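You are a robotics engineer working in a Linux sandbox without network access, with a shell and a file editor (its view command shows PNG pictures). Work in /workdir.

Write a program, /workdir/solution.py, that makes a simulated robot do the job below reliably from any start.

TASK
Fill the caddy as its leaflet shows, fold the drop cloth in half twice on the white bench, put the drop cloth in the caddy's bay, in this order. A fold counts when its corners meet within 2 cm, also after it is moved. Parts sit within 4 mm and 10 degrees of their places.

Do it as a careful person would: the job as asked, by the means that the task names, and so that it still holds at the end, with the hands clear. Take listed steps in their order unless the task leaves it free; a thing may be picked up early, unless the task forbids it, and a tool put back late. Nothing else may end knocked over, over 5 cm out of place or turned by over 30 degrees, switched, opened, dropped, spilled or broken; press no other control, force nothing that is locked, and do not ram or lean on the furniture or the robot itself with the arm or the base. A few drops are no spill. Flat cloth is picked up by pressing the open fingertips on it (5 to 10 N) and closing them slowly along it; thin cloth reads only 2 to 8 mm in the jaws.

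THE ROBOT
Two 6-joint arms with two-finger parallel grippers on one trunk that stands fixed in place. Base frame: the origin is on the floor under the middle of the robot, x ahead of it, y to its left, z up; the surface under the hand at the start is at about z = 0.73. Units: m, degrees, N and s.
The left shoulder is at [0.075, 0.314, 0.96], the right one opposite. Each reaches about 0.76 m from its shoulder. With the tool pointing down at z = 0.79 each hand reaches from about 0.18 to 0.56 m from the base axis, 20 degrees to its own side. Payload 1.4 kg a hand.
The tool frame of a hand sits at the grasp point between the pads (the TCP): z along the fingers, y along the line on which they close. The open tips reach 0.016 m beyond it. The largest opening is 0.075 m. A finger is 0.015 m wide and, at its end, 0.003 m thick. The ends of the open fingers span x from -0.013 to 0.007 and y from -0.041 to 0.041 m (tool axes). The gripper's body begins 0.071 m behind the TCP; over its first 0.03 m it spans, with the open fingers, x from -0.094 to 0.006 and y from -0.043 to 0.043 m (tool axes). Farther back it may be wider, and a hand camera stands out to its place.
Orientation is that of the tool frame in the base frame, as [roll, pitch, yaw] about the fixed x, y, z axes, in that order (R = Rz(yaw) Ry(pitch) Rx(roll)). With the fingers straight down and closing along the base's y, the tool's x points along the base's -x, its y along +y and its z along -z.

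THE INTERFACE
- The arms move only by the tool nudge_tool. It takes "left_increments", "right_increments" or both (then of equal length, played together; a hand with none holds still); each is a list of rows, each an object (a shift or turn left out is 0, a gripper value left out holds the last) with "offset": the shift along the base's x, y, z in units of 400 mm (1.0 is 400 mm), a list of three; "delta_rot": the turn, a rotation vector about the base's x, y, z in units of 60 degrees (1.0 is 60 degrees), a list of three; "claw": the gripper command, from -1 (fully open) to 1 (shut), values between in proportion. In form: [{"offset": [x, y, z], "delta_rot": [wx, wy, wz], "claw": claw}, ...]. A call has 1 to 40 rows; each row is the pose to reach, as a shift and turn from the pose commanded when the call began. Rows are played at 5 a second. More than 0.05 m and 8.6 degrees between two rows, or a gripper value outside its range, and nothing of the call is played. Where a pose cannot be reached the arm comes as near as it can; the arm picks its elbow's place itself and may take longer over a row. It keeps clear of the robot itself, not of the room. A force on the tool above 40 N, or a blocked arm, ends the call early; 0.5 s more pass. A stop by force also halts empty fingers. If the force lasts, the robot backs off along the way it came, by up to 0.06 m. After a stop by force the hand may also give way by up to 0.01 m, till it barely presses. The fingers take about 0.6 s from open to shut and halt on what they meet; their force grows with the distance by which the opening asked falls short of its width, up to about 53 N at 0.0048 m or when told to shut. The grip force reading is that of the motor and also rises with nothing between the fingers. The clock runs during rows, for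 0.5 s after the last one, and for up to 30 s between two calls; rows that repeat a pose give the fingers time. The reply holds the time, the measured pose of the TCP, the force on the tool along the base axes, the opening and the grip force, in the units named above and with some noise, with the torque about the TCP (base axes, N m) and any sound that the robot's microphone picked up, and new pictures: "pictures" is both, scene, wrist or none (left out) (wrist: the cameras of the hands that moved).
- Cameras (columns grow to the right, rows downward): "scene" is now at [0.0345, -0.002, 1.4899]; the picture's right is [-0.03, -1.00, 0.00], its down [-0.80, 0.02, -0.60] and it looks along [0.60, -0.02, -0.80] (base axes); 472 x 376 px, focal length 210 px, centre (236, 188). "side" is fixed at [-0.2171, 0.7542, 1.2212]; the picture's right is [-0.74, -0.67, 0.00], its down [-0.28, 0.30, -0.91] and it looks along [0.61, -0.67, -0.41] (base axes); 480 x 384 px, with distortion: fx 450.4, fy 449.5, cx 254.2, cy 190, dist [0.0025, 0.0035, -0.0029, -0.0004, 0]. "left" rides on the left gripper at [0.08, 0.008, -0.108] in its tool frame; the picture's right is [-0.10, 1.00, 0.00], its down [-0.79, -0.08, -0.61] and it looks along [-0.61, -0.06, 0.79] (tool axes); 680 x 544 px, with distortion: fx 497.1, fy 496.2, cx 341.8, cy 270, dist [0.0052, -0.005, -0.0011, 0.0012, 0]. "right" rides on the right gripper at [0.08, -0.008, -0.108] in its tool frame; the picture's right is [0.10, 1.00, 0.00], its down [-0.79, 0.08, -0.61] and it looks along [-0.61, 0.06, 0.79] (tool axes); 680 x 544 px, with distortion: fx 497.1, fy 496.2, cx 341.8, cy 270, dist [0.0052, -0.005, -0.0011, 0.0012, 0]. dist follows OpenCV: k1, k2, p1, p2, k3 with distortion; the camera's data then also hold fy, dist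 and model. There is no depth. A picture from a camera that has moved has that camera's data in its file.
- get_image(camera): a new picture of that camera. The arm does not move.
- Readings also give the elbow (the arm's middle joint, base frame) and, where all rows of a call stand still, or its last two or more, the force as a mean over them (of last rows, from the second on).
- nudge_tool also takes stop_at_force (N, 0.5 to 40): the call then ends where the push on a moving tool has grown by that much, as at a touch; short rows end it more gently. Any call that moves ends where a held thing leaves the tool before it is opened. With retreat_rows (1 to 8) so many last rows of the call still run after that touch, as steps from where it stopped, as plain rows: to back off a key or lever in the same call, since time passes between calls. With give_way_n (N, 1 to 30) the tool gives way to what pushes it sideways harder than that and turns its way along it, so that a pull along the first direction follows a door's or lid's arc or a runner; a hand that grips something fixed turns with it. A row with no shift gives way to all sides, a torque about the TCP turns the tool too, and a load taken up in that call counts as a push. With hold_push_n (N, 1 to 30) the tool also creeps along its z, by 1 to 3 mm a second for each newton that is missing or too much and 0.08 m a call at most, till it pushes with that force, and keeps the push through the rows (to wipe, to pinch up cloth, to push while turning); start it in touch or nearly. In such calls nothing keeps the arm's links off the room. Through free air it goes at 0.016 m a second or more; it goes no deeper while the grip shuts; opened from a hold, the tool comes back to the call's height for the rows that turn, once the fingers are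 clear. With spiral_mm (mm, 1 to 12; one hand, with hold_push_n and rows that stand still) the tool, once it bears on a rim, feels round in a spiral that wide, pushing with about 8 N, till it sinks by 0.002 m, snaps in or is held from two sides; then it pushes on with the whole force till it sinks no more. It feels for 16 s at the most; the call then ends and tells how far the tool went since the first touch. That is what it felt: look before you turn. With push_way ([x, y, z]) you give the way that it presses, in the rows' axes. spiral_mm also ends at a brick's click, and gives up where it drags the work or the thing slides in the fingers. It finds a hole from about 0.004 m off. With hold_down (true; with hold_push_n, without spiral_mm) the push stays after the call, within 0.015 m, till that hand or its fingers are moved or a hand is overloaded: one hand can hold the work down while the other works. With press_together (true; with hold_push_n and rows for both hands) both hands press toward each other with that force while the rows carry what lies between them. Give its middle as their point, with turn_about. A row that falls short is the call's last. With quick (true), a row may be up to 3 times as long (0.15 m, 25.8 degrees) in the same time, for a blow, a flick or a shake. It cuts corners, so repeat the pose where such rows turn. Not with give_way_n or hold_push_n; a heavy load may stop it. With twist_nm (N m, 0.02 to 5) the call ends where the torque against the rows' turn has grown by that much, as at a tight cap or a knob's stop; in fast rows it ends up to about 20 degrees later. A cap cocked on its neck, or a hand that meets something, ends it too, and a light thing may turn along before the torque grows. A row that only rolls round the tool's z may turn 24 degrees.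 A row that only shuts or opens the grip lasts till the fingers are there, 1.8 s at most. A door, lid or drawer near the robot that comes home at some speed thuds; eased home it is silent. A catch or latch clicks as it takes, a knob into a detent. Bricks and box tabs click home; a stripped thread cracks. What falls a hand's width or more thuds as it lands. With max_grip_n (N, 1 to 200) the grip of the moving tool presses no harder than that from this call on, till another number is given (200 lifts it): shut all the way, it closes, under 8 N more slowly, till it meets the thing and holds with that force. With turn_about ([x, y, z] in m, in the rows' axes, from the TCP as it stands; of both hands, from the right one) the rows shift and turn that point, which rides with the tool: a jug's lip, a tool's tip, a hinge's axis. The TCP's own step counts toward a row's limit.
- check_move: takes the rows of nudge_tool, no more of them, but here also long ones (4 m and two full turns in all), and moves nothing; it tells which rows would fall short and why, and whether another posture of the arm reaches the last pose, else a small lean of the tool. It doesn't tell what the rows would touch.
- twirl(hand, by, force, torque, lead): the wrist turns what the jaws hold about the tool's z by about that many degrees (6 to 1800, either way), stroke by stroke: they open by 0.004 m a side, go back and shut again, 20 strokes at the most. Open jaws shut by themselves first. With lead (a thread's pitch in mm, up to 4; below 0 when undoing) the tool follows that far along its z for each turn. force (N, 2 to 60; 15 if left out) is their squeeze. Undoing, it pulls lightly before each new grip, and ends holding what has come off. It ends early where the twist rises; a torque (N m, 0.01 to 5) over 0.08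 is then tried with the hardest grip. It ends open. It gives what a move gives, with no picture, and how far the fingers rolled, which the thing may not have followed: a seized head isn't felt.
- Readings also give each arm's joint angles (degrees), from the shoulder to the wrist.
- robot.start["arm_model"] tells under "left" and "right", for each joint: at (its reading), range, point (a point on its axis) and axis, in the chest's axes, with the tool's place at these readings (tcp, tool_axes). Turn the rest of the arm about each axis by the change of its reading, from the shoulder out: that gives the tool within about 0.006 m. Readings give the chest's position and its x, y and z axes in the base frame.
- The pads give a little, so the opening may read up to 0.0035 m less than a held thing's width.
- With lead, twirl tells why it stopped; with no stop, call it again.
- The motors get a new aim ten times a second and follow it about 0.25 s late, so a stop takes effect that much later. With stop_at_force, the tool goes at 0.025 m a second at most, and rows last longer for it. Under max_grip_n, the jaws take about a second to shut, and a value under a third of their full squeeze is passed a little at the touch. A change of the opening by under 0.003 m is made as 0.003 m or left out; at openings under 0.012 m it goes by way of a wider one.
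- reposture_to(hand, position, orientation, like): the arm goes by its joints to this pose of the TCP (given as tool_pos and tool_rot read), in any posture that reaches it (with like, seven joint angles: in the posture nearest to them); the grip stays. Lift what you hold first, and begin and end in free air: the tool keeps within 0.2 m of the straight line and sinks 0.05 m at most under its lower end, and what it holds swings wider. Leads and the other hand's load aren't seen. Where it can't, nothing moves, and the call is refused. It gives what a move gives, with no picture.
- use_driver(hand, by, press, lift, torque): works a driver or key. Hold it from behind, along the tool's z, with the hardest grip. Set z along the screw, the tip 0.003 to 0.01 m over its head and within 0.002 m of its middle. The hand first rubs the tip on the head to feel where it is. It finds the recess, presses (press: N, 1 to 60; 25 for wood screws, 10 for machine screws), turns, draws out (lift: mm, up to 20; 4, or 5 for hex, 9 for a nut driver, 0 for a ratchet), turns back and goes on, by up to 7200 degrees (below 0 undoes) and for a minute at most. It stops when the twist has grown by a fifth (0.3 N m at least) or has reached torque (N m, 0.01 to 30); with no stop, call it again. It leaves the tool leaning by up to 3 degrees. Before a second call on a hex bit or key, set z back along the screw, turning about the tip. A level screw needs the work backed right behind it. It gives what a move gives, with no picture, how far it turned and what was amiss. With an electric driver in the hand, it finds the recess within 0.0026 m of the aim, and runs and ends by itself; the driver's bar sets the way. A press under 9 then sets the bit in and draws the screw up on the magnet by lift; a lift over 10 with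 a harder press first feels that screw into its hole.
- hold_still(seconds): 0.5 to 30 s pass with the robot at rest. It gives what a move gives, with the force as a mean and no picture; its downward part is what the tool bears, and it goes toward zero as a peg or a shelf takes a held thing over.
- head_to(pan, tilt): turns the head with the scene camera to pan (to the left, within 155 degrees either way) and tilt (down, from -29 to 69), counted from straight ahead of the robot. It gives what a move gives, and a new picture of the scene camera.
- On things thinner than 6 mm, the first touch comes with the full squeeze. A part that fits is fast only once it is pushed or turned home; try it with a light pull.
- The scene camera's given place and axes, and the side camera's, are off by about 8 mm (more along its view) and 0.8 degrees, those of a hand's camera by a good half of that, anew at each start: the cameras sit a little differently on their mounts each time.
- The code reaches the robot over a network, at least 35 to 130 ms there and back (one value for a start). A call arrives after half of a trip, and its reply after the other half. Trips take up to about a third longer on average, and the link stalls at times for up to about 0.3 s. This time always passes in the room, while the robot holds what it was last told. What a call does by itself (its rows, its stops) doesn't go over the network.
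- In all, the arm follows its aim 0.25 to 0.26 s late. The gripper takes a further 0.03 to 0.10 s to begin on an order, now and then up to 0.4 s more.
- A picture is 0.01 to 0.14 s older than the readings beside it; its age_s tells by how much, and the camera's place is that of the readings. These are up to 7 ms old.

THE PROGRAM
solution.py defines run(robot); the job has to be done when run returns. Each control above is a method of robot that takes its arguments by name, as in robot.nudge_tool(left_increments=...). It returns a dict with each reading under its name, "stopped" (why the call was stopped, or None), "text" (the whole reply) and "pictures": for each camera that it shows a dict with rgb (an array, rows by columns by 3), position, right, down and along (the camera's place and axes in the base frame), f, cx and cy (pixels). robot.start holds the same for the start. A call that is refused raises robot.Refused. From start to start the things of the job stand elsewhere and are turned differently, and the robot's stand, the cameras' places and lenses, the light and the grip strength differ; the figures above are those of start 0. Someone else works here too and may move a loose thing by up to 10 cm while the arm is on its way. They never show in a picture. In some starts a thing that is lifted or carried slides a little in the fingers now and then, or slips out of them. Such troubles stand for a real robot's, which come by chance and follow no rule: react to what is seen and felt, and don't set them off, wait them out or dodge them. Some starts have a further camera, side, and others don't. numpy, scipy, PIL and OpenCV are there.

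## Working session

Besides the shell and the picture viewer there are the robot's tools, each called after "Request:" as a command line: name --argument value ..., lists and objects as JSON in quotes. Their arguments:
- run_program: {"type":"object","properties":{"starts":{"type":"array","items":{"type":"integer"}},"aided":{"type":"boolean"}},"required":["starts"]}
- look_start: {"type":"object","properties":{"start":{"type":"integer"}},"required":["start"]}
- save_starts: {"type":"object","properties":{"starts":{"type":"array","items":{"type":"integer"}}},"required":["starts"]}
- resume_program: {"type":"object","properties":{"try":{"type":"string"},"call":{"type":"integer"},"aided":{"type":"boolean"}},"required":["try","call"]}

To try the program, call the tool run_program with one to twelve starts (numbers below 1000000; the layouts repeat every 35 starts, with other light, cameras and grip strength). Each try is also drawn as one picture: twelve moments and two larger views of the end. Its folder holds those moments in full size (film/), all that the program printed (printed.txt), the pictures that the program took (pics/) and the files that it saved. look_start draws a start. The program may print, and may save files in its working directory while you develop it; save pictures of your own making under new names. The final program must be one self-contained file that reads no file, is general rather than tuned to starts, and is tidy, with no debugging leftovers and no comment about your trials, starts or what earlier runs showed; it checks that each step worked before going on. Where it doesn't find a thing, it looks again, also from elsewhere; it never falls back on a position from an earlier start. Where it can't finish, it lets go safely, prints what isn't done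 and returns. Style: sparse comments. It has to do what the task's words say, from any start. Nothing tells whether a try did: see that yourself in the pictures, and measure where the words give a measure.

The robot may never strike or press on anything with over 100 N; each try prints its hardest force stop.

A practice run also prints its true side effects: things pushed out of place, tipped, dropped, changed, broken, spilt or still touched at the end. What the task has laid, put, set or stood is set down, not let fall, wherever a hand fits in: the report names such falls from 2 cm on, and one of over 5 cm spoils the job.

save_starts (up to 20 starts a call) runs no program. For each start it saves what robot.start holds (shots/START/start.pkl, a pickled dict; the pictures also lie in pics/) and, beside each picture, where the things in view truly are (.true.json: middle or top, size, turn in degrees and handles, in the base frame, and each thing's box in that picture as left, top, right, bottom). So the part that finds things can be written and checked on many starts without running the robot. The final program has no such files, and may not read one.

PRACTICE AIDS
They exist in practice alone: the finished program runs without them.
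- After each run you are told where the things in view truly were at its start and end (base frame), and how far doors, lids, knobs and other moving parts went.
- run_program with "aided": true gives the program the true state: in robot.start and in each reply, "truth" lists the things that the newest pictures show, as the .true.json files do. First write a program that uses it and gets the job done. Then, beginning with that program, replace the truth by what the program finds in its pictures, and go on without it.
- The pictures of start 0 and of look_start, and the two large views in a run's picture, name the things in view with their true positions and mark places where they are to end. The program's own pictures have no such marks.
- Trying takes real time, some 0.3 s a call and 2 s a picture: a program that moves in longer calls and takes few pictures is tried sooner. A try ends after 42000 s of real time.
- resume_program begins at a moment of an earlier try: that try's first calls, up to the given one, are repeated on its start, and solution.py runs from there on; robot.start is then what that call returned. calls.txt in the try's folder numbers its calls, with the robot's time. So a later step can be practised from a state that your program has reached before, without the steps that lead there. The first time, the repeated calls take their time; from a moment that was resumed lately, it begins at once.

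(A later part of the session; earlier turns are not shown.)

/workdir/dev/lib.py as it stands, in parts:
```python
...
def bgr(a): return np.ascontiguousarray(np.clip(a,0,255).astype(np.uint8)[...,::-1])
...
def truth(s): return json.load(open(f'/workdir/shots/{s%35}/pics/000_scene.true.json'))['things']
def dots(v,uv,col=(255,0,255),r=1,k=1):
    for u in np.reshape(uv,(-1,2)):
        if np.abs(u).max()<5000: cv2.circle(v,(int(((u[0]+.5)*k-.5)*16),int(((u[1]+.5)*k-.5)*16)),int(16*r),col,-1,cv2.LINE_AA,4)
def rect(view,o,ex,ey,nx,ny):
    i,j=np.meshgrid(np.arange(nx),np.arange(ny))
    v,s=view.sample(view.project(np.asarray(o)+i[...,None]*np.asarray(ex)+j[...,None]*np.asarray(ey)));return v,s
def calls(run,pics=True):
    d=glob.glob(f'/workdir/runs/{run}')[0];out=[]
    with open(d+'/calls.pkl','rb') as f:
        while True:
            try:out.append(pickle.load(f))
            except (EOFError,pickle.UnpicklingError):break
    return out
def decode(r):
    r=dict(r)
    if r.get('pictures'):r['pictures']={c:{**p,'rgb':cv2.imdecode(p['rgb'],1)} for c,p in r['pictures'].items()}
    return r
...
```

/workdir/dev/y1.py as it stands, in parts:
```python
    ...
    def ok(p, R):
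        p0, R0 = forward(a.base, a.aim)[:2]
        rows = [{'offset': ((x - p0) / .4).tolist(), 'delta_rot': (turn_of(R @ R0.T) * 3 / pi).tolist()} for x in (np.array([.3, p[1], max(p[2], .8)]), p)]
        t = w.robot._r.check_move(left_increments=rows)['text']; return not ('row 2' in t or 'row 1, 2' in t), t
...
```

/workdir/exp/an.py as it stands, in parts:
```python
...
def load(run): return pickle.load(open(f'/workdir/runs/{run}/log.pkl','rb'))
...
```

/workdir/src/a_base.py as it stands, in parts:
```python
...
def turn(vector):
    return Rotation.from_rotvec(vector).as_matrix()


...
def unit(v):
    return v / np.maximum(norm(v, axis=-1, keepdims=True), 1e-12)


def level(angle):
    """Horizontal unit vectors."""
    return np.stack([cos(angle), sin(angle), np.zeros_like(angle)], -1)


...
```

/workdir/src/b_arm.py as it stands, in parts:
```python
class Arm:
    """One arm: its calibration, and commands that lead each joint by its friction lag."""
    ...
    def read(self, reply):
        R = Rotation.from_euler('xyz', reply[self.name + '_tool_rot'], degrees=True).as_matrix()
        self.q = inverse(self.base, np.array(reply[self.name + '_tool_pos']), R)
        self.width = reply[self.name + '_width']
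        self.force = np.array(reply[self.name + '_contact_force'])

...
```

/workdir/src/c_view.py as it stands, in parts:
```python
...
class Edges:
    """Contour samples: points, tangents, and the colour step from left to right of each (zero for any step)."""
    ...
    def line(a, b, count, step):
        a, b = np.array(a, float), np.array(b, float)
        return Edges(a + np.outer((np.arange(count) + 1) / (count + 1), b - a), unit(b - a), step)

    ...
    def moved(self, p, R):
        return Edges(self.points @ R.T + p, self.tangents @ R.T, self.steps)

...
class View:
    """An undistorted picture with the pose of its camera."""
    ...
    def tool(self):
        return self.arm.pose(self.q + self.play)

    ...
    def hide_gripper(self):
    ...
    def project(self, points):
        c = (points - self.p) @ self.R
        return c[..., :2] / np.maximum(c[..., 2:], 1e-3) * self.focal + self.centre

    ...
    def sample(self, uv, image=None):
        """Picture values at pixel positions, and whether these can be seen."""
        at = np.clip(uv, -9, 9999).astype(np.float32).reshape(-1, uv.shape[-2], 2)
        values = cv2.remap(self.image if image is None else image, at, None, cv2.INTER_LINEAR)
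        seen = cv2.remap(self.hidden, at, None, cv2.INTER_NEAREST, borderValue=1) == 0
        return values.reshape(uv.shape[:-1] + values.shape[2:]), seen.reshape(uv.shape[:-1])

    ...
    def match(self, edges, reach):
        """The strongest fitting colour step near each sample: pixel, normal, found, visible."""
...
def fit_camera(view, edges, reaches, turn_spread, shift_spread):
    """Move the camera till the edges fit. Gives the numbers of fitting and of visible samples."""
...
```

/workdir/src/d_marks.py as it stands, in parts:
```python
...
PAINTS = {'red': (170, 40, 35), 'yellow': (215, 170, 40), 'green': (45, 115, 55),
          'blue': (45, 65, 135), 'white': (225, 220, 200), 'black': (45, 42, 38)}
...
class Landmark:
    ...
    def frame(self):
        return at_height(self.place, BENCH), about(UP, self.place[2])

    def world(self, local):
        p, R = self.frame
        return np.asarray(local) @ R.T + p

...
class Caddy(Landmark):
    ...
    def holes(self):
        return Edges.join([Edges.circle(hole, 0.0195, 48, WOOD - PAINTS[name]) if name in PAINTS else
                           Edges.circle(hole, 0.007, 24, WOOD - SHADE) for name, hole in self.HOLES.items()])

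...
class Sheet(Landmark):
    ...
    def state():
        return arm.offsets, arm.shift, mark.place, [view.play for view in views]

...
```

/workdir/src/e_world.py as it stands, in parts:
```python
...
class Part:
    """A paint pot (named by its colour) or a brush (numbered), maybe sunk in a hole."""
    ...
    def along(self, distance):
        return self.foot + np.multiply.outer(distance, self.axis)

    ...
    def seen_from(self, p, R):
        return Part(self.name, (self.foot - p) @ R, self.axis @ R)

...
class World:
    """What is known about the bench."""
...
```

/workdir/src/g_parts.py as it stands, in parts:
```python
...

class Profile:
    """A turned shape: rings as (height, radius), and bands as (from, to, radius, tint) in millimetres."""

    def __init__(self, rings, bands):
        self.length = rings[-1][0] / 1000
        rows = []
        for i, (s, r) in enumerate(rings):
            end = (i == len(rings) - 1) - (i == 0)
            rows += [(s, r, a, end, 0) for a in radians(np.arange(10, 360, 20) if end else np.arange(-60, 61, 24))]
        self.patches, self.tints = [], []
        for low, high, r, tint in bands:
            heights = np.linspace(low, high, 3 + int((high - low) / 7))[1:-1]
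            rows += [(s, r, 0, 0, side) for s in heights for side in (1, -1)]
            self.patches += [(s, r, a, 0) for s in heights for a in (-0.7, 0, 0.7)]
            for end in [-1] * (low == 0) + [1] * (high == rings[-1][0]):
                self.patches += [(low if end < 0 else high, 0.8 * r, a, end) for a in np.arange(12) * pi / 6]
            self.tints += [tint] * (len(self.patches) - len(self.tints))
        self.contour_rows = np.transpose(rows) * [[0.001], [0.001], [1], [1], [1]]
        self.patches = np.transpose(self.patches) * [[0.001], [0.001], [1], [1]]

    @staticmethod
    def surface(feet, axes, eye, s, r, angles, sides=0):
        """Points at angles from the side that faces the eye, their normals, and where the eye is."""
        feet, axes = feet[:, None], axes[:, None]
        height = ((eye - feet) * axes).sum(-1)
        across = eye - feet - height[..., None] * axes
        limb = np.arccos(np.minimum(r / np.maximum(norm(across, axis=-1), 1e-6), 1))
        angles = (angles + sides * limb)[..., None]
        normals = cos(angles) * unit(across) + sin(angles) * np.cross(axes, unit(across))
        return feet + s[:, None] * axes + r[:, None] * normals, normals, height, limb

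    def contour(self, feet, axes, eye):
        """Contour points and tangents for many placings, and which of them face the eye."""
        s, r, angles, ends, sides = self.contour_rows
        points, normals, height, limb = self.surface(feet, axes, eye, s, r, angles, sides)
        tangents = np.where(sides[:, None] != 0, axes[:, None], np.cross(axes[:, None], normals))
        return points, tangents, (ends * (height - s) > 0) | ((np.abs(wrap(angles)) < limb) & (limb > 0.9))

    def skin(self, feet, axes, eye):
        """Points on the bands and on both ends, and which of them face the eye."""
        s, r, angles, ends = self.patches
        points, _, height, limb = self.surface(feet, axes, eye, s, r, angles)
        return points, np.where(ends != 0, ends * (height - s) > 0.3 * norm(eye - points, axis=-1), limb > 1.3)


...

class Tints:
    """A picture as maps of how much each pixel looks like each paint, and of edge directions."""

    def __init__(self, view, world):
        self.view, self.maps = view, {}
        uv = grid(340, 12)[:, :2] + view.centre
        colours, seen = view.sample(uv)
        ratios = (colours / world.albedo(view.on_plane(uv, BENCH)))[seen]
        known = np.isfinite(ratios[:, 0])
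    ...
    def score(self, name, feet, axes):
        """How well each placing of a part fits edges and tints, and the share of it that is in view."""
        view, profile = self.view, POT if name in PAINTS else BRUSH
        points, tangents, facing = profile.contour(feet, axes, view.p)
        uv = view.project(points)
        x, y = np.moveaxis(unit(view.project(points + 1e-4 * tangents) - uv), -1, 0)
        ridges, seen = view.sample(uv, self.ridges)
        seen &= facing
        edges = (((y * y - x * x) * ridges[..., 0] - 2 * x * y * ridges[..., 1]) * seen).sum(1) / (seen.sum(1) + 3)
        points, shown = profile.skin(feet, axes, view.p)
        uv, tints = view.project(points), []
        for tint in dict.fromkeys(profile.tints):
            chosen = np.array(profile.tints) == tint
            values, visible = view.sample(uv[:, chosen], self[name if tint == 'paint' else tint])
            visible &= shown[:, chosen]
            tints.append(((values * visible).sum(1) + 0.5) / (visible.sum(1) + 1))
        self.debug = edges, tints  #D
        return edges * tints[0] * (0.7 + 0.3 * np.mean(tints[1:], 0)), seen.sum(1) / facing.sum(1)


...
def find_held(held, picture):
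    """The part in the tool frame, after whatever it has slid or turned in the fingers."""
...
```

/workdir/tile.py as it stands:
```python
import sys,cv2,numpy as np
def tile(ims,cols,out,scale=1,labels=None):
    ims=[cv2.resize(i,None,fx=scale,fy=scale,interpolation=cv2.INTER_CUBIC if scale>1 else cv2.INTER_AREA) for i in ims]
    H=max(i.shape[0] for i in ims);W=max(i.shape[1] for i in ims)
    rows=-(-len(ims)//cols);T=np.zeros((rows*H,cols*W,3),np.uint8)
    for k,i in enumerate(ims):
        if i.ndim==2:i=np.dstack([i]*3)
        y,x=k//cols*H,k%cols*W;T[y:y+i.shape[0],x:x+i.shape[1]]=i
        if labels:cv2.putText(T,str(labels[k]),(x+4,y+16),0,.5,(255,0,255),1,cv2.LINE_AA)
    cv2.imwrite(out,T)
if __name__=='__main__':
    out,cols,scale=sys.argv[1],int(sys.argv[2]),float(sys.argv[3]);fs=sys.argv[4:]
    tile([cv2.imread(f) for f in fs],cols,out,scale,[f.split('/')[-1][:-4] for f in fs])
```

View /tmp/s.png

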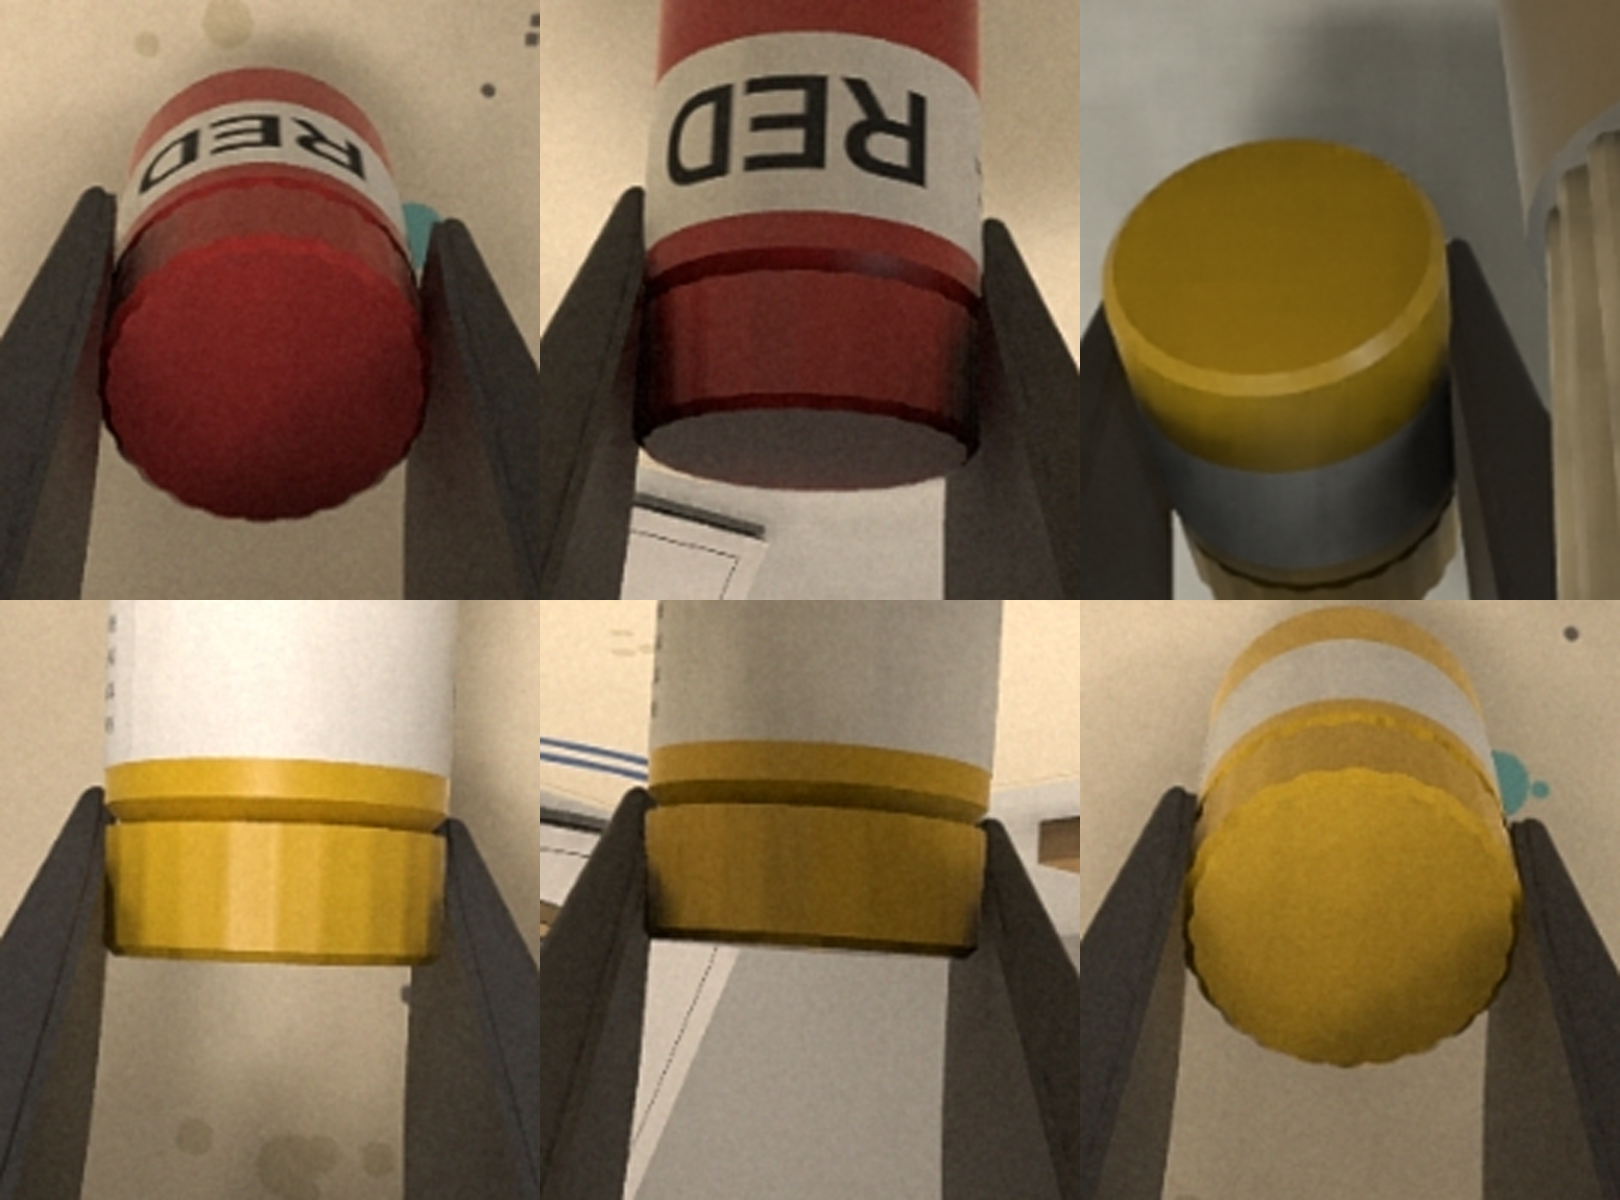

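```bash
cd /workdir && cat > /tmp/v.py <<'EOF'
exec(open('/workdir/dev/lib.py').read())
c=calls('014_start1')
d=pickle.load(open('runs/014_start1/state.pkl','rb'))
arms=[]
for s in d['arms']:
    a=Arm.__new__(Arm);a.__dict__.update(s);arms.append(a)
a=arms[1]
ims=[]
for n in (78,79):
    r=decode(c[n][2]);a.read(r);v=View(r['pictures']['right'],a);p,R=v.tool()
    held=Part('yellow',np.array([32.3,-.9,29.])/1000,unit(np.array([-sin(radians(51.1)),0.02,-cos(radians(51.1))])))
    f=held.moved(p,R)
    # plane through the axis, square to the view
    w=unit(np.cross(f.axis,v.p-f.middle));k=.00007
    im,_=rect(v,f.along(-.004)-w*.02,w*k,f.axis*k,572,760)
    im=bgr(im)
    for mm in range(-20,21,5): cv2.line(im,(int((mm+20)/1000/k),0),(int((mm+20)/1000/k),8),(255,0,255),1)
    for mm in range(0,46,2): cv2.line(im,(0,int((mm+4)/1000/k)),(8+10*(mm%10==0),int((mm+4)/1000/k)),(255,0,255),1)
    ims.append(im); print(norm(v.p-f.middle), (v.p-f.foot)@f.axis, a.eye[0], r['right_width'])
cv2.imwrite('/tmp/s.png',np.hstack(ims))
print([t for t in truth(1) if 'yellow' in t['name'] or 'brush' in t['name']][:2])
EOF
OMP_NUM_THREADS=1 python3 /tmp/v.py
```

```text
0.13479266261665457 0.04918139190777519 [ 0.0767 -0.0069 -0.1046] 0.0291
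0.13479266261665457 0.049181391907775145 [ 0.0767 -0.0069 -0.1046] 0.0288
[{'name': 'yellow paint pot', 'centre': [0.55, 0.272, 0.745], 'size': [0.03, 0.03, 0.044], 'yaw': 87.0, 'tilt': 90, 'foot_top_z': [0.724, 0.766], 'box': [140, 152, 149, 165]}, {'name': 'stencil brush', 'centre': [0.475, 0.298, 0.791], 'size': [0.015, 0.015, 0.098], 'yaw': -90.0, 'tilt': 0, 'foot_top_z': [0.742, 0.84], 'box': [124, 160, 138, 176]}]
```

View /tmp/s.png

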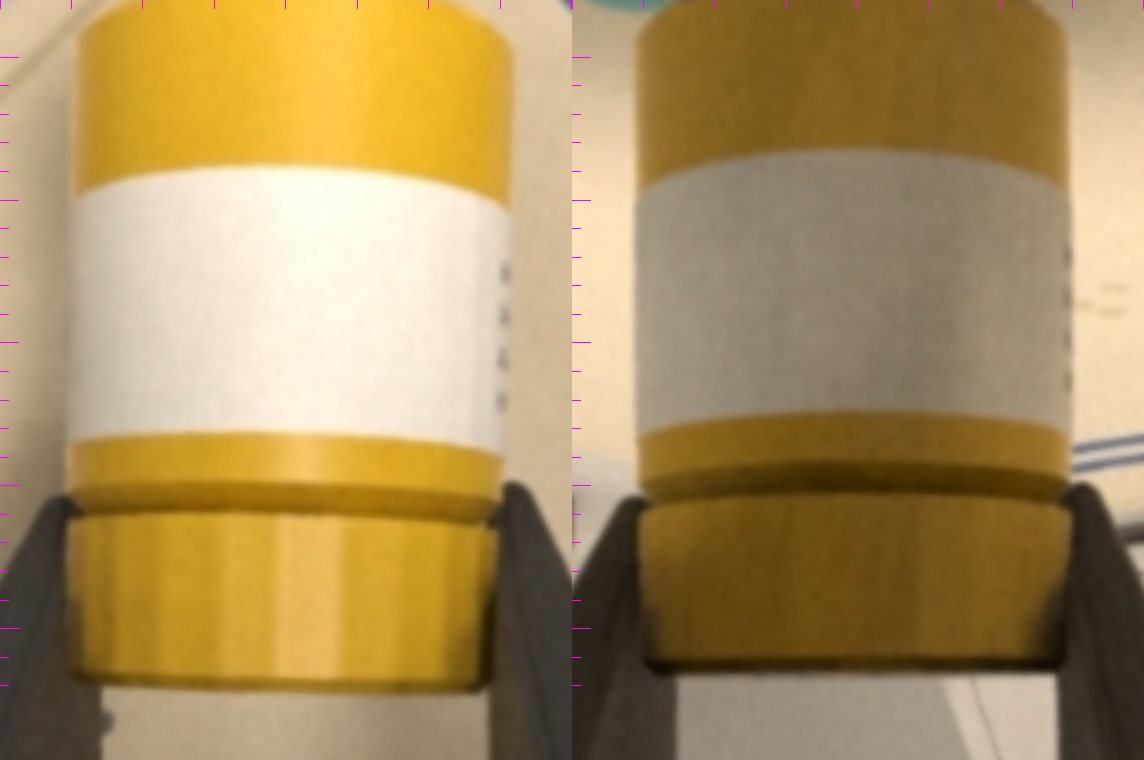

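```bash
cd /workdir && cat >> dev/lib.py <<'EOF'
def arms_of(run):
    d=pickle.load(open(glob.glob(f'/workdir/runs/{run}')[0]+'/state.pkl','rb'));arms={}
    for s in d['arms']:
        a=Arm.__new__(Arm);a.__dict__.update(s);arms[a.name]=a
    w=World(*(k(p) for k,p in zip((Caddy,Board,Sheet),d['marks'])));w.arms=tuple(arms.values());return arms,w
def view_of(c,n,arms,cam=None):
    r=decode(c[n][2]);cam=cam or next(iter(r['pictures']));a=arms[cam];a.read(r);return View(r['pictures'][cam],a).hide_gripper()
EOF
cat > /tmp/b.py <<'EOF'
exec(open('/workdir/dev/lib.py').read())
c=calls('014_start1');arms,W=arms_of('014_start1')
def H(x,z,pitch): return np.array([x,0,z])/1000,np.array([sin(radians(pitch)),0,-cos(radians(pitch))])
items=[(18,H(20.6,28,-34.2)),(78,H(32.3,29,-51.1)),(79,H(33,30.3,-51.2)),(64,H(15.9,-1.6,-106.8)),(65,H(15.9,-1.6,-106.8)),(35,H(-8.6,42.8,7)),(34,H(-8.6,42.8,7)),(89,H(-2.5,43.8,7)),(90,H(-2.5,43.8,7))]
V=[view_of(c,n,arms) for n,_ in items]
P=[Part('red',*h).moved(*v.tool()) for (n,h),v in zip(items,V)]
# params mm: r0,c0,R,s1,s2,s3,s6,s7,RL,rt
th=np.array([13.8,1.2,14.9,11.3,28,31.3,33.5,43.1,14.9,14.1]);names='r0 c0 R s1 s2 s3 s6 s7 RL rt'.split()
def model(th,part,eye,keep=None):
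    r0,c0,R,s1,s2,s3,s6,s7,RL,rt=th/1000
    rings=[(0,r0,-90,-45,0),(c0,R,-45,0,0),(s1,R,0,0,1),(s2,R,0,0,1),(s3,R,0,45,1),(s6,RL,0,0,1),(s7,RL,0,45,0),(.044,rt,45,90,0)]
    A=radians(np.arange(5,360,10));rows=[(s,r,a,n1,n2,m,0) for s,r,n1,n2,m in rings for a in A]
    rows+=[(s,R,0,0,0,2,sd) for s in np.linspace(c0+.002,s3-.001,14) for sd in (1,-1)]+[(s,RL,0,0,0,2,sd) for s in np.linspace(.035,.042,4) for sd in (1,-1)]
    s,r,a,n1,n2,m,sd=np.transpose(rows)
    pts,nor,h,limb=(x[0] for x in Profile.surface(part.foot[None],part.axis[None],eye,s,r,a,sd))
    d=unit(eye-pts);f=lambda n:cos(radians(n))*(nor*d).sum(1)+sin(radians(n))*(d@part.axis)
    face=np.select([m==0,m==1],[f(n1)*f(n2)<0,(f(n1)>.15)&(f(n2)>.15)],limb>1)
    tan=np.where(sd[:,None]!=0,part.axis,np.cross(part.axis,nor))
    return pts,tan,face
def posed(part,x):
    R=turn(x[:3]);return part.moved(part.middle-R@part.middle+x[3:],R)
for reach in (5,4,3,2,1.5,1.5,1.5):
    M=[]
    for v,p in zip(V,P):
        pts,tan,face=model(th,p,v.p);px,nor,found,seen=v.match(Edges(pts,tan,0),reach);M.append((px,nor,found&face))
    def res(x):
        out=[]
        for i,(v,p,(px,nor,k)) in enumerate(zip(V,P,M)):
            pts=model(th+x[:10],posed(p,x[10+6*i:16+6*i]/1000),v.p)[0]
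            out.append(((v.project(pts)-px)*nor).sum(1)[k])
        return np.r_[np.concatenate(out),x[:10]*(3 if reach>3 else .3),x[10:]*.01]
    x=least_squares(res,np.zeros(10+6*len(V)),loss='cauchy',f_scale=reach/4,max_nfev=6).x
    th=th+x[:10];P=[posed(p,x[10+6*i:16+6*i]/1000) for i,p in enumerate(P)]
    print(reach,dict(zip(names,th.round(2).tolist())),np.median(np.abs(res(x*0)[:-64])).round(2))
ims=[]
for (n,_),v,p in zip(items,V,P):
    h=p.seen_from(*v.tool());print(n,(h.foot*1000).round(1),np.degrees(np.arctan2(h.axis[0],-h.axis[2])).round(1),np.degrees(h.axis[1]).round(1))
    uv=v.project(p.middle);r=115;size=440;Mx=np.array([[2*r/size,0,uv[0]-r],[0,2*r/size,uv[1]-r]])
    im=cv2.warpAffine(bgr(v.image),Mx,(size,size),flags=cv2.WARP_INVERSE_MAP|cv2.INTER_CUBIC);pts,_,fa=model(th,p,v.p);dots(im,(v.project(pts[fa])-uv+r)*size/2/r,(255,255,0),1.2);ims.append(im)
cv2.imwrite('/tmp/s.png',np.vstack([np.hstack(ims[i:i+3]) for i in (0,3,6)]))
EOF
OMP_NUM_THREADS=1 python3 /tmp/b.py
```

```text
5 {'r0': 13.35, 'c0': 1.83, 'R': 15.04, 's1': 12.36, 's2': 28.72, 's3': 31.63, 's6': 33.72, 's7': 43.99, 'RL': 15.14, 'rt': 14.38} 0.53
4 {'r0': 13.35, 'c0': 1.82, 'R': 15.09, 's1': 12.42, 's2': 28.83, 's3': 31.82, 's6': 33.83, 's7': 44.07, 'RL': 15.22, 'rt': 14.47} 0.45
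3 {'r0': 13.71, 'c0': 1.55, 'R': 15.19, 's1': 12.31, 's2': 28.73, 's3': 31.81, 's6': 33.8, 's7': 44.02, 'RL': 15.18, 'rt': 14.96} 0.32
2 {'r0': 13.76, 'c0': 1.44, 'R': 15.14, 's1': 12.18, 's2': 28.52, 's3': 31.61, 's6': 33.57, 's7': 43.62, 'RL': 14.98, 'rt': 14.58} 0.25
1.5 {'r0': 13.56, 'c0': 1.5, 'R': 15.01, 's1': 12.09, 's2': 28.26, 's3': 31.32, 's6': 33.23, 's7': 43.09, 'RL': 14.73, 'rt': 14.21} 0.2
1.5 {'r0': 13.43, 'c0': 1.53, 'R': 14.88, 's1': 11.97, 's2': 27.99, 's3': 31.03, 's6': 32.93, 's7': 42.7, 'RL': 14.58, 'rt': 13.69} 0.18
1.5 {'r0': 13.46, 'c0': 1.54, 'R': 14.91, 's1': 11.98, 's2': 28.03, 's3': 31.08, 's6': 32.99, 's7': 42.78, 'RL': 14.61, 'rt': 13.85} 0.17
18 [19.5 -0.8 28.7] -34.9 1.5
78 [34.2 -1.7 26.3] -54.4 2.8
79 [34.2 -0.6 28. ] -53.3 1.0
64 [17.8  0.2 -2.9] -104.5 -0.2
65 [17.7  0.1 -2.9] -104.5 -0.2
35 [-8.4 -0.3 41.4] 7.1 0.6
34 [-8.4 -0.3 41.6] 6.9 0.5
89 [-1.8 -0.2 42.2] 6.2 0.3
90 [-3.1 -0.1 45.3] 7.7 -0.1
```

View /tmp/s.png

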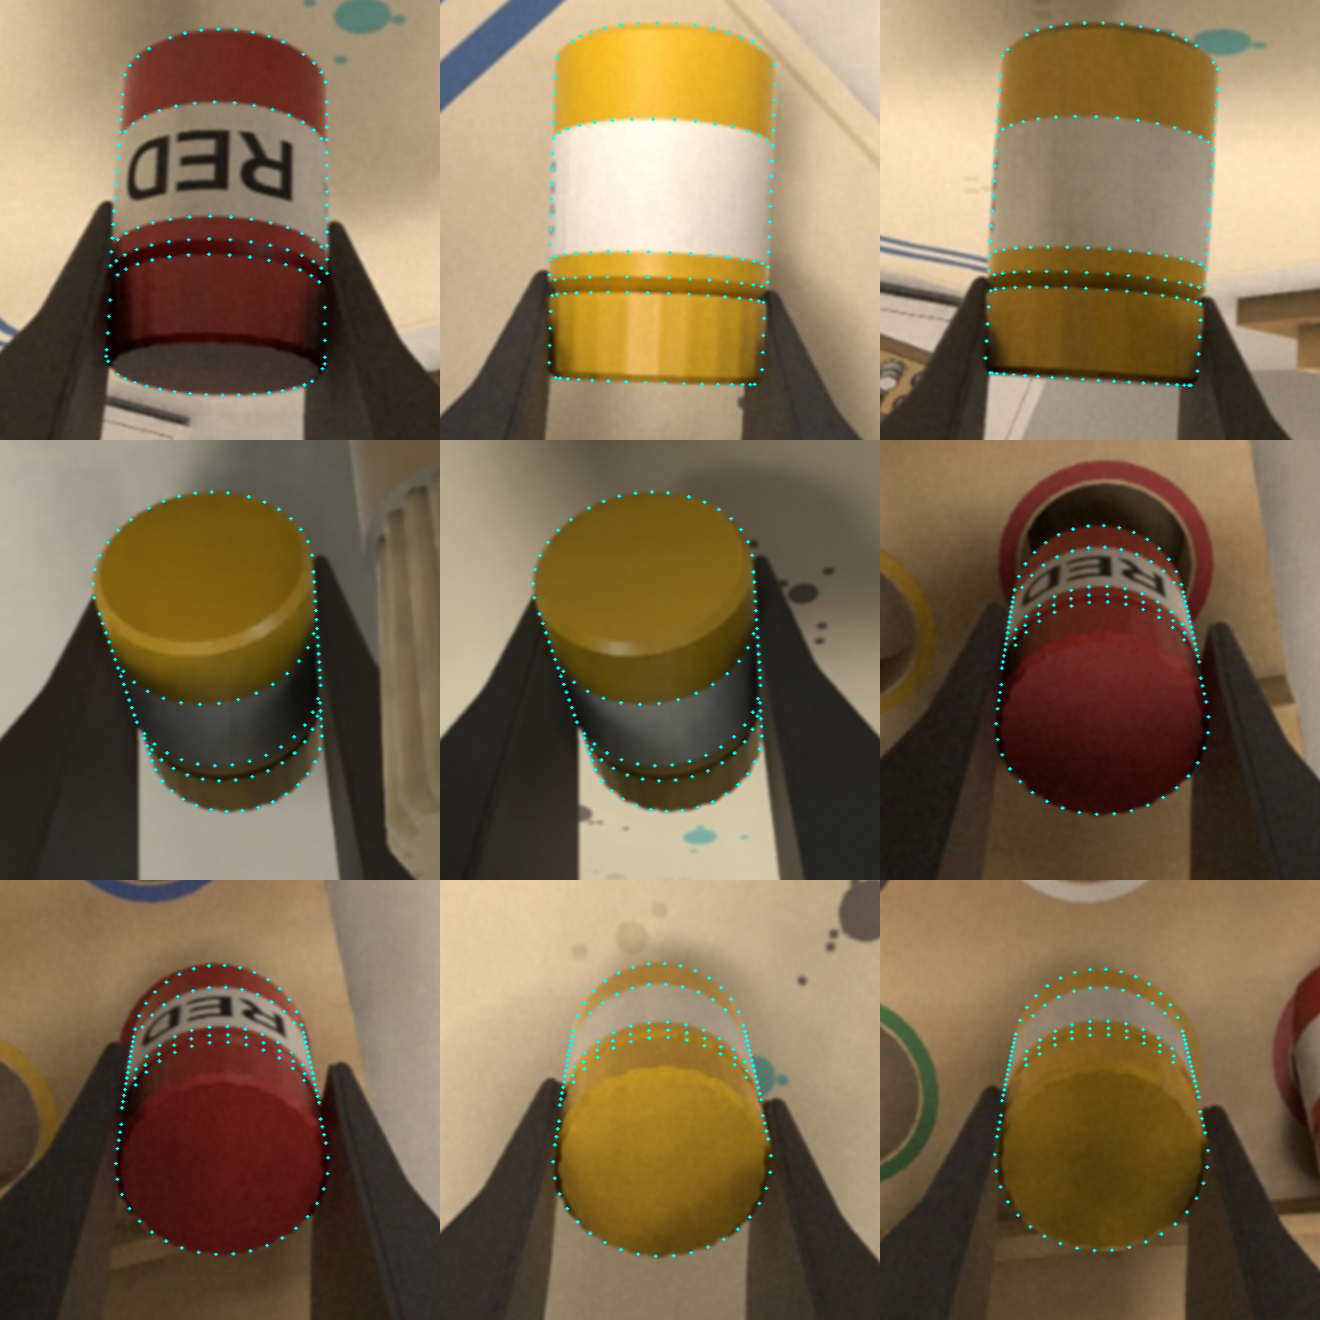

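```bash
cd /workdir && cat > /tmp/b2.py <<'EOF'
exec(open('/workdir/dev/lib.py').read())
ims=[]
for run,ns in (('014_start1',(34,35,44,90)),):
  c=calls(run);arms,W=arms_of(run)
  V=[view_of(c,n,arms) for n in ns]
  for v in V:
    v.hidden[150:330,280:400]=1
    print(fit_camera(v,W.caddy.holes().moved(*W.caddy.frame),(14,8,5,3,2,1.5),.01,.004))
    out=[]
    for name,hole in Caddy.HOLES.items():
        o=W.caddy.world(hole);A=np.arange(72)*pi/36;rr=np.arange(4 if name in (0,1,2) else 12,10 if name in (0,1,2) else 23,.1)
        val,seen=v.sample(v.project(o+rr[None,:,None]/1000*level(A)[:,None]));ok=seen.all(1)
        if ok.mean()<.7:continue
        g=norm(np.gradient(val[ok],axis=1),axis=2).mean(0);pk=[round(rr[i],1) for i in range(1,len(g)-1) if g[i]>g[i-1] and g[i]>=g[i+1] and g[i]>.25*g.max()]
        out.append((name,[float(x) for x in pk]))
    print(out)
  v=V[0];im,_=rect(v,W.caddy.world([-.105,-.19,.024]),W.caddy.frame[1][:,0]*.0002,W.caddy.frame[1][:,1]*.0002,1050,560);ims.append(bgr(im))
  v=V[3];im,_=rect(v,W.caddy.world([-.105,-.19,.024]),W.caddy.frame[1][:,0]*.0002,W.caddy.frame[1][:,1]*.0002,1050,560);ims.append(bgr(im))
for im in ims:
  for name,hole in Caddy.HOLES.items():
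    for r in ((.0195,.0152) if name in PAINTS else (.007,)):
        dots(im,(np.array(hole[:2])+r*level(np.arange(24)*pi/12)[:,:2]-[-.105,-.19])/.0002,(255,255,0),1)
cv2.imwrite('/tmp/s.png',np.vstack(ims))
EOF
OMP_NUM_THREADS=1 python3 /tmp/b2.py
```

```text
(np.int64(135), np.int64(207))
[('green', [15.3, 16.2, 19.3]), ('blue', [15.3, 15.8, 16.3, 19.3]), ('white', [15.3, 19.3])]
(np.int64(149), np.int64(195))
[('yellow', [15.4, 19.5]), ('green', [15.1, 15.5, 16.3, 19.3]), ('white', [15.0, 15.6, 19.4])]
(np.int64(112), np.int64(183))
[('green', [15.1, 15.5, 16.1, 19.1]), ('blue', [15.3, 15.8, 16.3, 19.3]), ('white', [15.3, 16.2, 19.3])]
(np.int64(198), np.int64(283))
[('red', [12.4, 13.9, 14.1, 14.9, 15.1, 15.4, 15.9, 16.8, 17.1, 18.7, 19.7]), ('green', [15.4, 16.3, 19.4]), ('white', [15.7, 19.5]), ('black', [15.4, 16.3, 19.4]), (0, [7.0]), (1, [7.0])]
```

View /tmp/s.png

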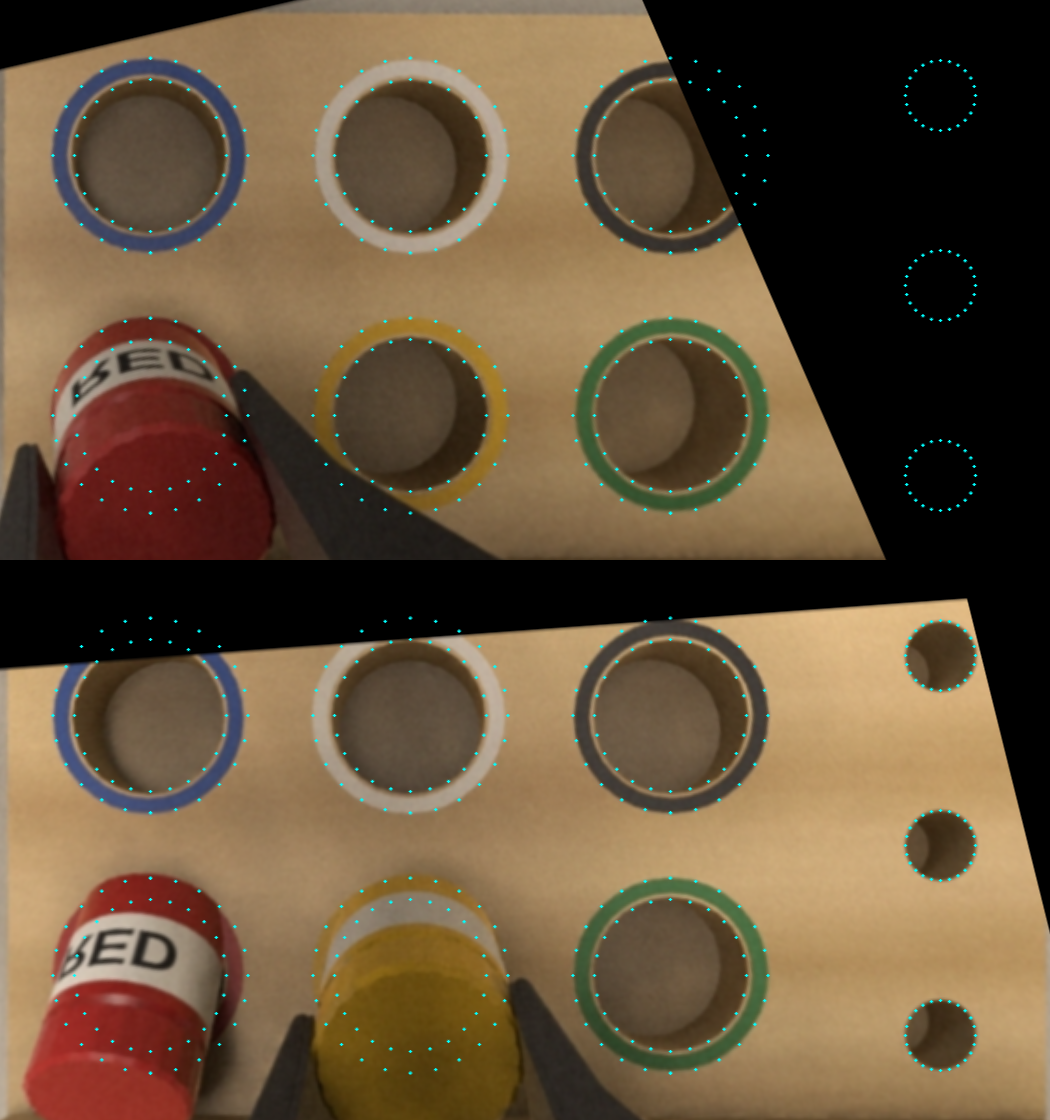

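```bash
cd /workdir && python3 - <<'EOF'
s=open('src/g_parts.py').read()
a=s.index('class Profile:');b=s.index('class Tints:')
s=s[:a]+'''class Profile:
    """A turned shape, in millimetres and degrees.

    Rings are (height, radius, slope of the face below, slope of the face above); stops are (height, radius, tint).
    """

    def __init__(self, rings, stops):
        rows = [(s, r, a, below, above, 0) for s, r, below, above in rings
                for a in (range(-60, 61, 20) if below == above else range(10, 360, 20))]
        rows += [(s, r, 0, 0, 0, side) for s, r, _ in stops for side in (1, -1)]
        patches = [(s, r, a, 0, tint) for s, r, tint in stops for a in (-40, 0, 40)]
        for (s, r, _, _), face, (_, _, tint) in ((rings[0], -90, stops[0]), (rings[-1], 90, stops[-1])):
            patches += [(s, 0.8 * r, a, face, tint) for a in range(0, 360, 30)]
        self.tints = np.array([patch[4] for patch in patches])
        self.patches = np.transpose([patch[:4] for patch in patches] * np.array([0.001, 0.001, pi / 180, pi / 180]))
        self.rows = np.transpose(rows * np.array([0.001, 0.001, pi / 180, pi / 180, pi / 180, 1]))

    @staticmethod
    def surface(feet, axes, eye, s, r, angles, slopes, sides=0):
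        """Points at angles from the side that faces the eye, their radial directions, and how squarely they are seen."""
        feet, axes = feet[:, None], axes[:, None]
        height = ((eye - feet) * axes).sum(-1)
        across = eye - feet - height[..., None] * axes
        distance = norm(across, axis=-1)
        angles = angles + sides * np.arccos(np.minimum(r / np.maximum(distance, 1e-6), 1))
        radial = cos(angles)[..., None] * unit(across) + sin(angles)[..., None] * np.cross(axes, unit(across))
        facing = np.max([cos(slope) * (distance * cos(angles) - r) + sin(slope) * (height - s) for slope in slopes], 0)
        facing = np.where(sides != 0, distance - r, facing) / np.hypot(distance, height - s)
        return feet + s[:, None] * axes + r[:, None] * radial, radial, facing

    def contour(self, feet, axes, eye):
        """Contour points and tangents for many placings, and which of them face the eye."""
        s, r, angles, below, above, sides = self.rows
        points, radial, facing = self.surface(feet, axes, eye, s, r, angles, (below, above), sides)
        return points, np.where(sides[:, None] != 0, axes[:, None], np.cross(axes[:, None], radial)), facing > 0.1

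    def skin(self, feet, axes, eye):
        """Points on the side and on both ends, and which of them face the eye."""
        s, r, angles, slopes = self.patches
        points, _, facing = self.surface(feet, axes, eye, s, r, angles, [slopes])
        return points, facing > 0.25


POT = Profile([(0, 13.5, -90, -45), (1.5, 15, -45, 0), (12, 15, 0, 0), (28, 15, 0, 0), (31.1, 15, 0, 0), (33, 14.7, 0, 0),
               (42.8, 14.7, 0, 45), (44, 13.9, 45, 90)],
              [(4, 15, 'paint'), (9, 15, 'paint'), (13.5, 15, 'label'), (15, 15, 'label'), (20, 15, 'label'), (25, 15, 'label'),
               (29.7, 15, 'paint'), (36, 14.7, 'paint'), (40, 14.7, 'paint')])
BRUSH = Profile([(0, 6.3, -90, 0), (63, 6.6, 0, 0), (81.5, 6.6, 0, 0), (98.3, 7.4, 0, 90)],
                [(s, 6.3, 'wood') for s in range(4, 63, 6)] + [(s, 6.7, 'label') for s in (67, 72, 77)] + [(86, 6.8, 'tuft'), (93, 7.1, 'tuft')])


'''+s[b:]
s=s.replace("chosen = np.array(profile.tints) == tint","chosen = profile.tints == tint")
open('src/g_parts.py','w').write(s)
s=open('src/d_marks.py').read().replace('0.0195','0.01935');open('src/d_marks.py','w').write(s)
EOF
cat > dev/t_held.py <<'EOF'
exec(open('/workdir/dev/lib.py').read())
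import re
run=sys.argv[1];c=calls(run);arms,W=arms_of(run)
L=open(f'runs/{run}/log.txt').read().split('\n');items=[]
for l in L:
    if l.startswith('MOVE'):name=l.split()[1];name=int(name) if name.isdigit() else name
    m=re.match(r'(\d+) (\w+) (\w+) p',l)
    if m:n,tag,cam=int(m[1]),m[2],m[3]
    m=re.match(r'   held \[(.*?)\] \[(.*?)\] moved \[(.*?)\]',l)
    if m:
        f=np.array(m[1].split(),float);a=radians(float(m[2].split()[0]));items.append((n,tag,cam,name,f/1000,np.array([sin(a),0,-cos(a)])))
def log(*a): print(*[np.array(x) if isinstance(x,list) else x for x in a],end=' ')
for n,tag,cam,name,f,ax in items[:int(sys.argv[2]) if len(sys.argv)>2 else 99]:
    if cam not in (c[n][2].get('pictures') or {}): continue
    v=view_of(c,n,arms,cam);t=time.time();h=find_held(Part(name,f,ax),Tints(v,W))
    print(n,tag,name,'was',(1000*f).round(1),'%.0f'%np.degrees(np.arctan2(ax[0],-ax[2])),'->',(1000*h.foot).round(1),'%.1f %.1f'%(np.degrees(np.arctan2(h.axis[0],-h.axis[2])),np.degrees(h.axis[1])),'q %.2f'%h.quality,'%.1fs'%(time.time()-t))
EOF
OMP_NUM_THREADS=1 python3 dev/t_held.py 014_start1 30
```

```text
   held scores [0.48 0.48 0.22] Traceback (most recent call last):
  File "/workdir/dev/t_held.py", line 16, in <module>
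    print(n,tag,name,'was',(1000*f).round(1),'%.0f'%np.degrees(np.arctan2(ax[0],-ax[2])),'->',(1000*h.foot).round(1),'%.1f %.1f'%(np.degrees(np.arctan2(h.axis[0],-h.axis[2])),np.degrees(h.axis[1])),'q %.2f'%h.quality,'%.1fs'%(time.time()-t))
                                                                                                                                                                                                               ^^^^^^^^^
AttributeError: 'Part' object has no attribute 'quality'
```

```bash
cd /workdir && sed -i "s/,'q %.2f'%h.quality//" dev/t_held.py && OMP_NUM_THREADS=1 python3 dev/t_held.py 014_start1 32
```

```text
   held scores [0.48 0.48 0.22] 17 lifted red was [20.7 -0.4 28. ] -34 -> [19.8 -0.8 28.5] -35.3 1.4 0.3s
   held scores [0.48 0.49 0.22] 18 above red was [20.6 -1.  28. ] -34 -> [19.6 -0.8 28.6] -35.2 1.4 0.2s
   held scores [0.3  0.36 0.26] 33 lifted red was [-15.1   0.1  36.8] 23 -> [-8.7 -0.3 41.6] 7.1 0.4 0.2s
   held scores [0.3  0.39 0.31] 34 aim red was [-8.5 -0.2 42.6] 8 -> [-8.8 -0.3 42.3] 6.7 0.5 0.2s
   held scores [0.35 0.38 0.3 ] 35 aim red was [-8.7 -0.  42.8] 8 -> [-8.8 -0.2 42.1] 6.9 0.4 0.2s
   held scores [0.33 0.37 0.29] 36 aim red was [-7.8 -0.3 42.7] 7 -> [-8.9 -0.2 42.2] 7.0 0.4 0.2s
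   held scores [0.25 0.35 0.3 ] 37 aim red was [-7.6 -0.4 38.9] 11 -> [-7.9 -0.4 39.3] 9.6 0.3 0.2s
   held scores [0.24 0.32 0.29] 38 aim red was [-7.1 -0.4 42.9] 5 -> [-8.2 -0.3 39.9] 9.2 -0.2 0.2s
   held scores [0.36 0.41 0.3 ] 39 aim red was [-8.4 -0.3 43.1] 7 -> [-8.8 -0.2 42.2] 6.8 0.4 0.2s
   held scores [0.35 0.4  0.3 ] 40 aim red was [-8.6 -0.1 43.3] 7 -> [-8.8 -0.2 42.1] 6.9 0.5 0.2s
   held scores [0.22 0.3  0.23] 41 aim red was [-6.2 -0.5 42.7] 4 -> [-11.7  -0.7  30.7] 24.6 -0.2 0.2s
   held scores [0.29 0.41 0.3 ] 42 aim red was [-16.5  -0.2  36.9] 25 -> [-8.8 -0.2 42.3] 6.7 0.4 0.2s
   held scores [0.3  0.39 0.31] 43 aim red was [-15.8  -0.   36.5] 24 -> [-8.9 -0.1 42.5] 6.6 0.3 0.2s
   held scores [0.22 0.36 0.24] 44 aim red was [-15.5   0.2  36. ] 24 -> [-8.5 -0.3 41.5] 7.0 0.3 0.2s
   held scores [0.24 0.38 0.25] 45 aim red was [-15.7   0.4  35.8] 25 -> [-8.6 -0.2 41.7] 6.9 0.2 0.2s
   held scores [0.3  0.38 0.31] 46 aim red was [-15.5   0.4  35.1] 26 -> [-8.3 -0.2 41.1] 6.9 0.3 0.2s
   held scores [0.23 0.25 0.17] 47 aim red was [-27.1   0.5  26.4] 46 -> [-21.7   0.1  24.2] 41.5 -0.3 0.2s
   held scores [0.21 0.38 0.28] 48 aim red was [-15.1   0.5  34.9] 25 -> [-8.7 -0.2 41.9] 6.8 0.4 0.2s
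   held scores [0.3  0.39 0.23] 49 aim red was [-14.7   0.6  34.9] 25 -> [-9.  -0.2 42.6] 6.7 0.4 0.2s
   held scores [0.25 0.38 0.29] 51 above red was [-15.5   0.2  36.6] 24 -> [-8.8 -0.3 42.5] 6.6 0.5 0.2s
   held scores [0.28 0.28 0.22] 64 lifted yellow was [15.9  0.2 -1.6] -107 -> [17.4  0.1 -2.4] -104.4 -0.1 0.2s
   held scores [0.28 0.28 0.19] 65 above yellow was [15.8 -0.  -1.6] -107 -> [17.5  0.1 -2.4] -104.4 -0.2 0.2s
   held scores [0.46 0.46 0.17] 78 lifted yellow was [32.3 -0.9 29. ] -51 -> [34.2 -1.6 26.1] -54.3 2.4 0.2s
   held scores [0.53 0.53 0.19] 79 above yellow was [33.  -1.1 30.3] -51 -> [34.2 -0.6 27.5] -52.4 0.9 0.2s
   held scores [0.26 0.28 0.2 ] 89 lifted yellow was [-9.5 -0.2 37.8] 23 -> [-5.9 -0.4 42.3] 12.1 0.3 0.2s
   held scores [0.28 0.41 0.33] 90 aim yellow was [-11.2  -0.5  40.8] 25 -> [-4.   0.  47.7] 7.2 -0.1 0.2s
   held scores [0.31 0.4  0.33] 91 aim yellow was [-2.2 -0.1 43.8] 10 -> [-3.4 -0.  46.2] 7.3 0.1 0.2s
   held scores [0.36 0.43 0.3 ] 92 aim yellow was [-2.7 -0.1 44.3] 11 -> [-3.8 -0.  46.9] 7.5 0.0 0.2s
```

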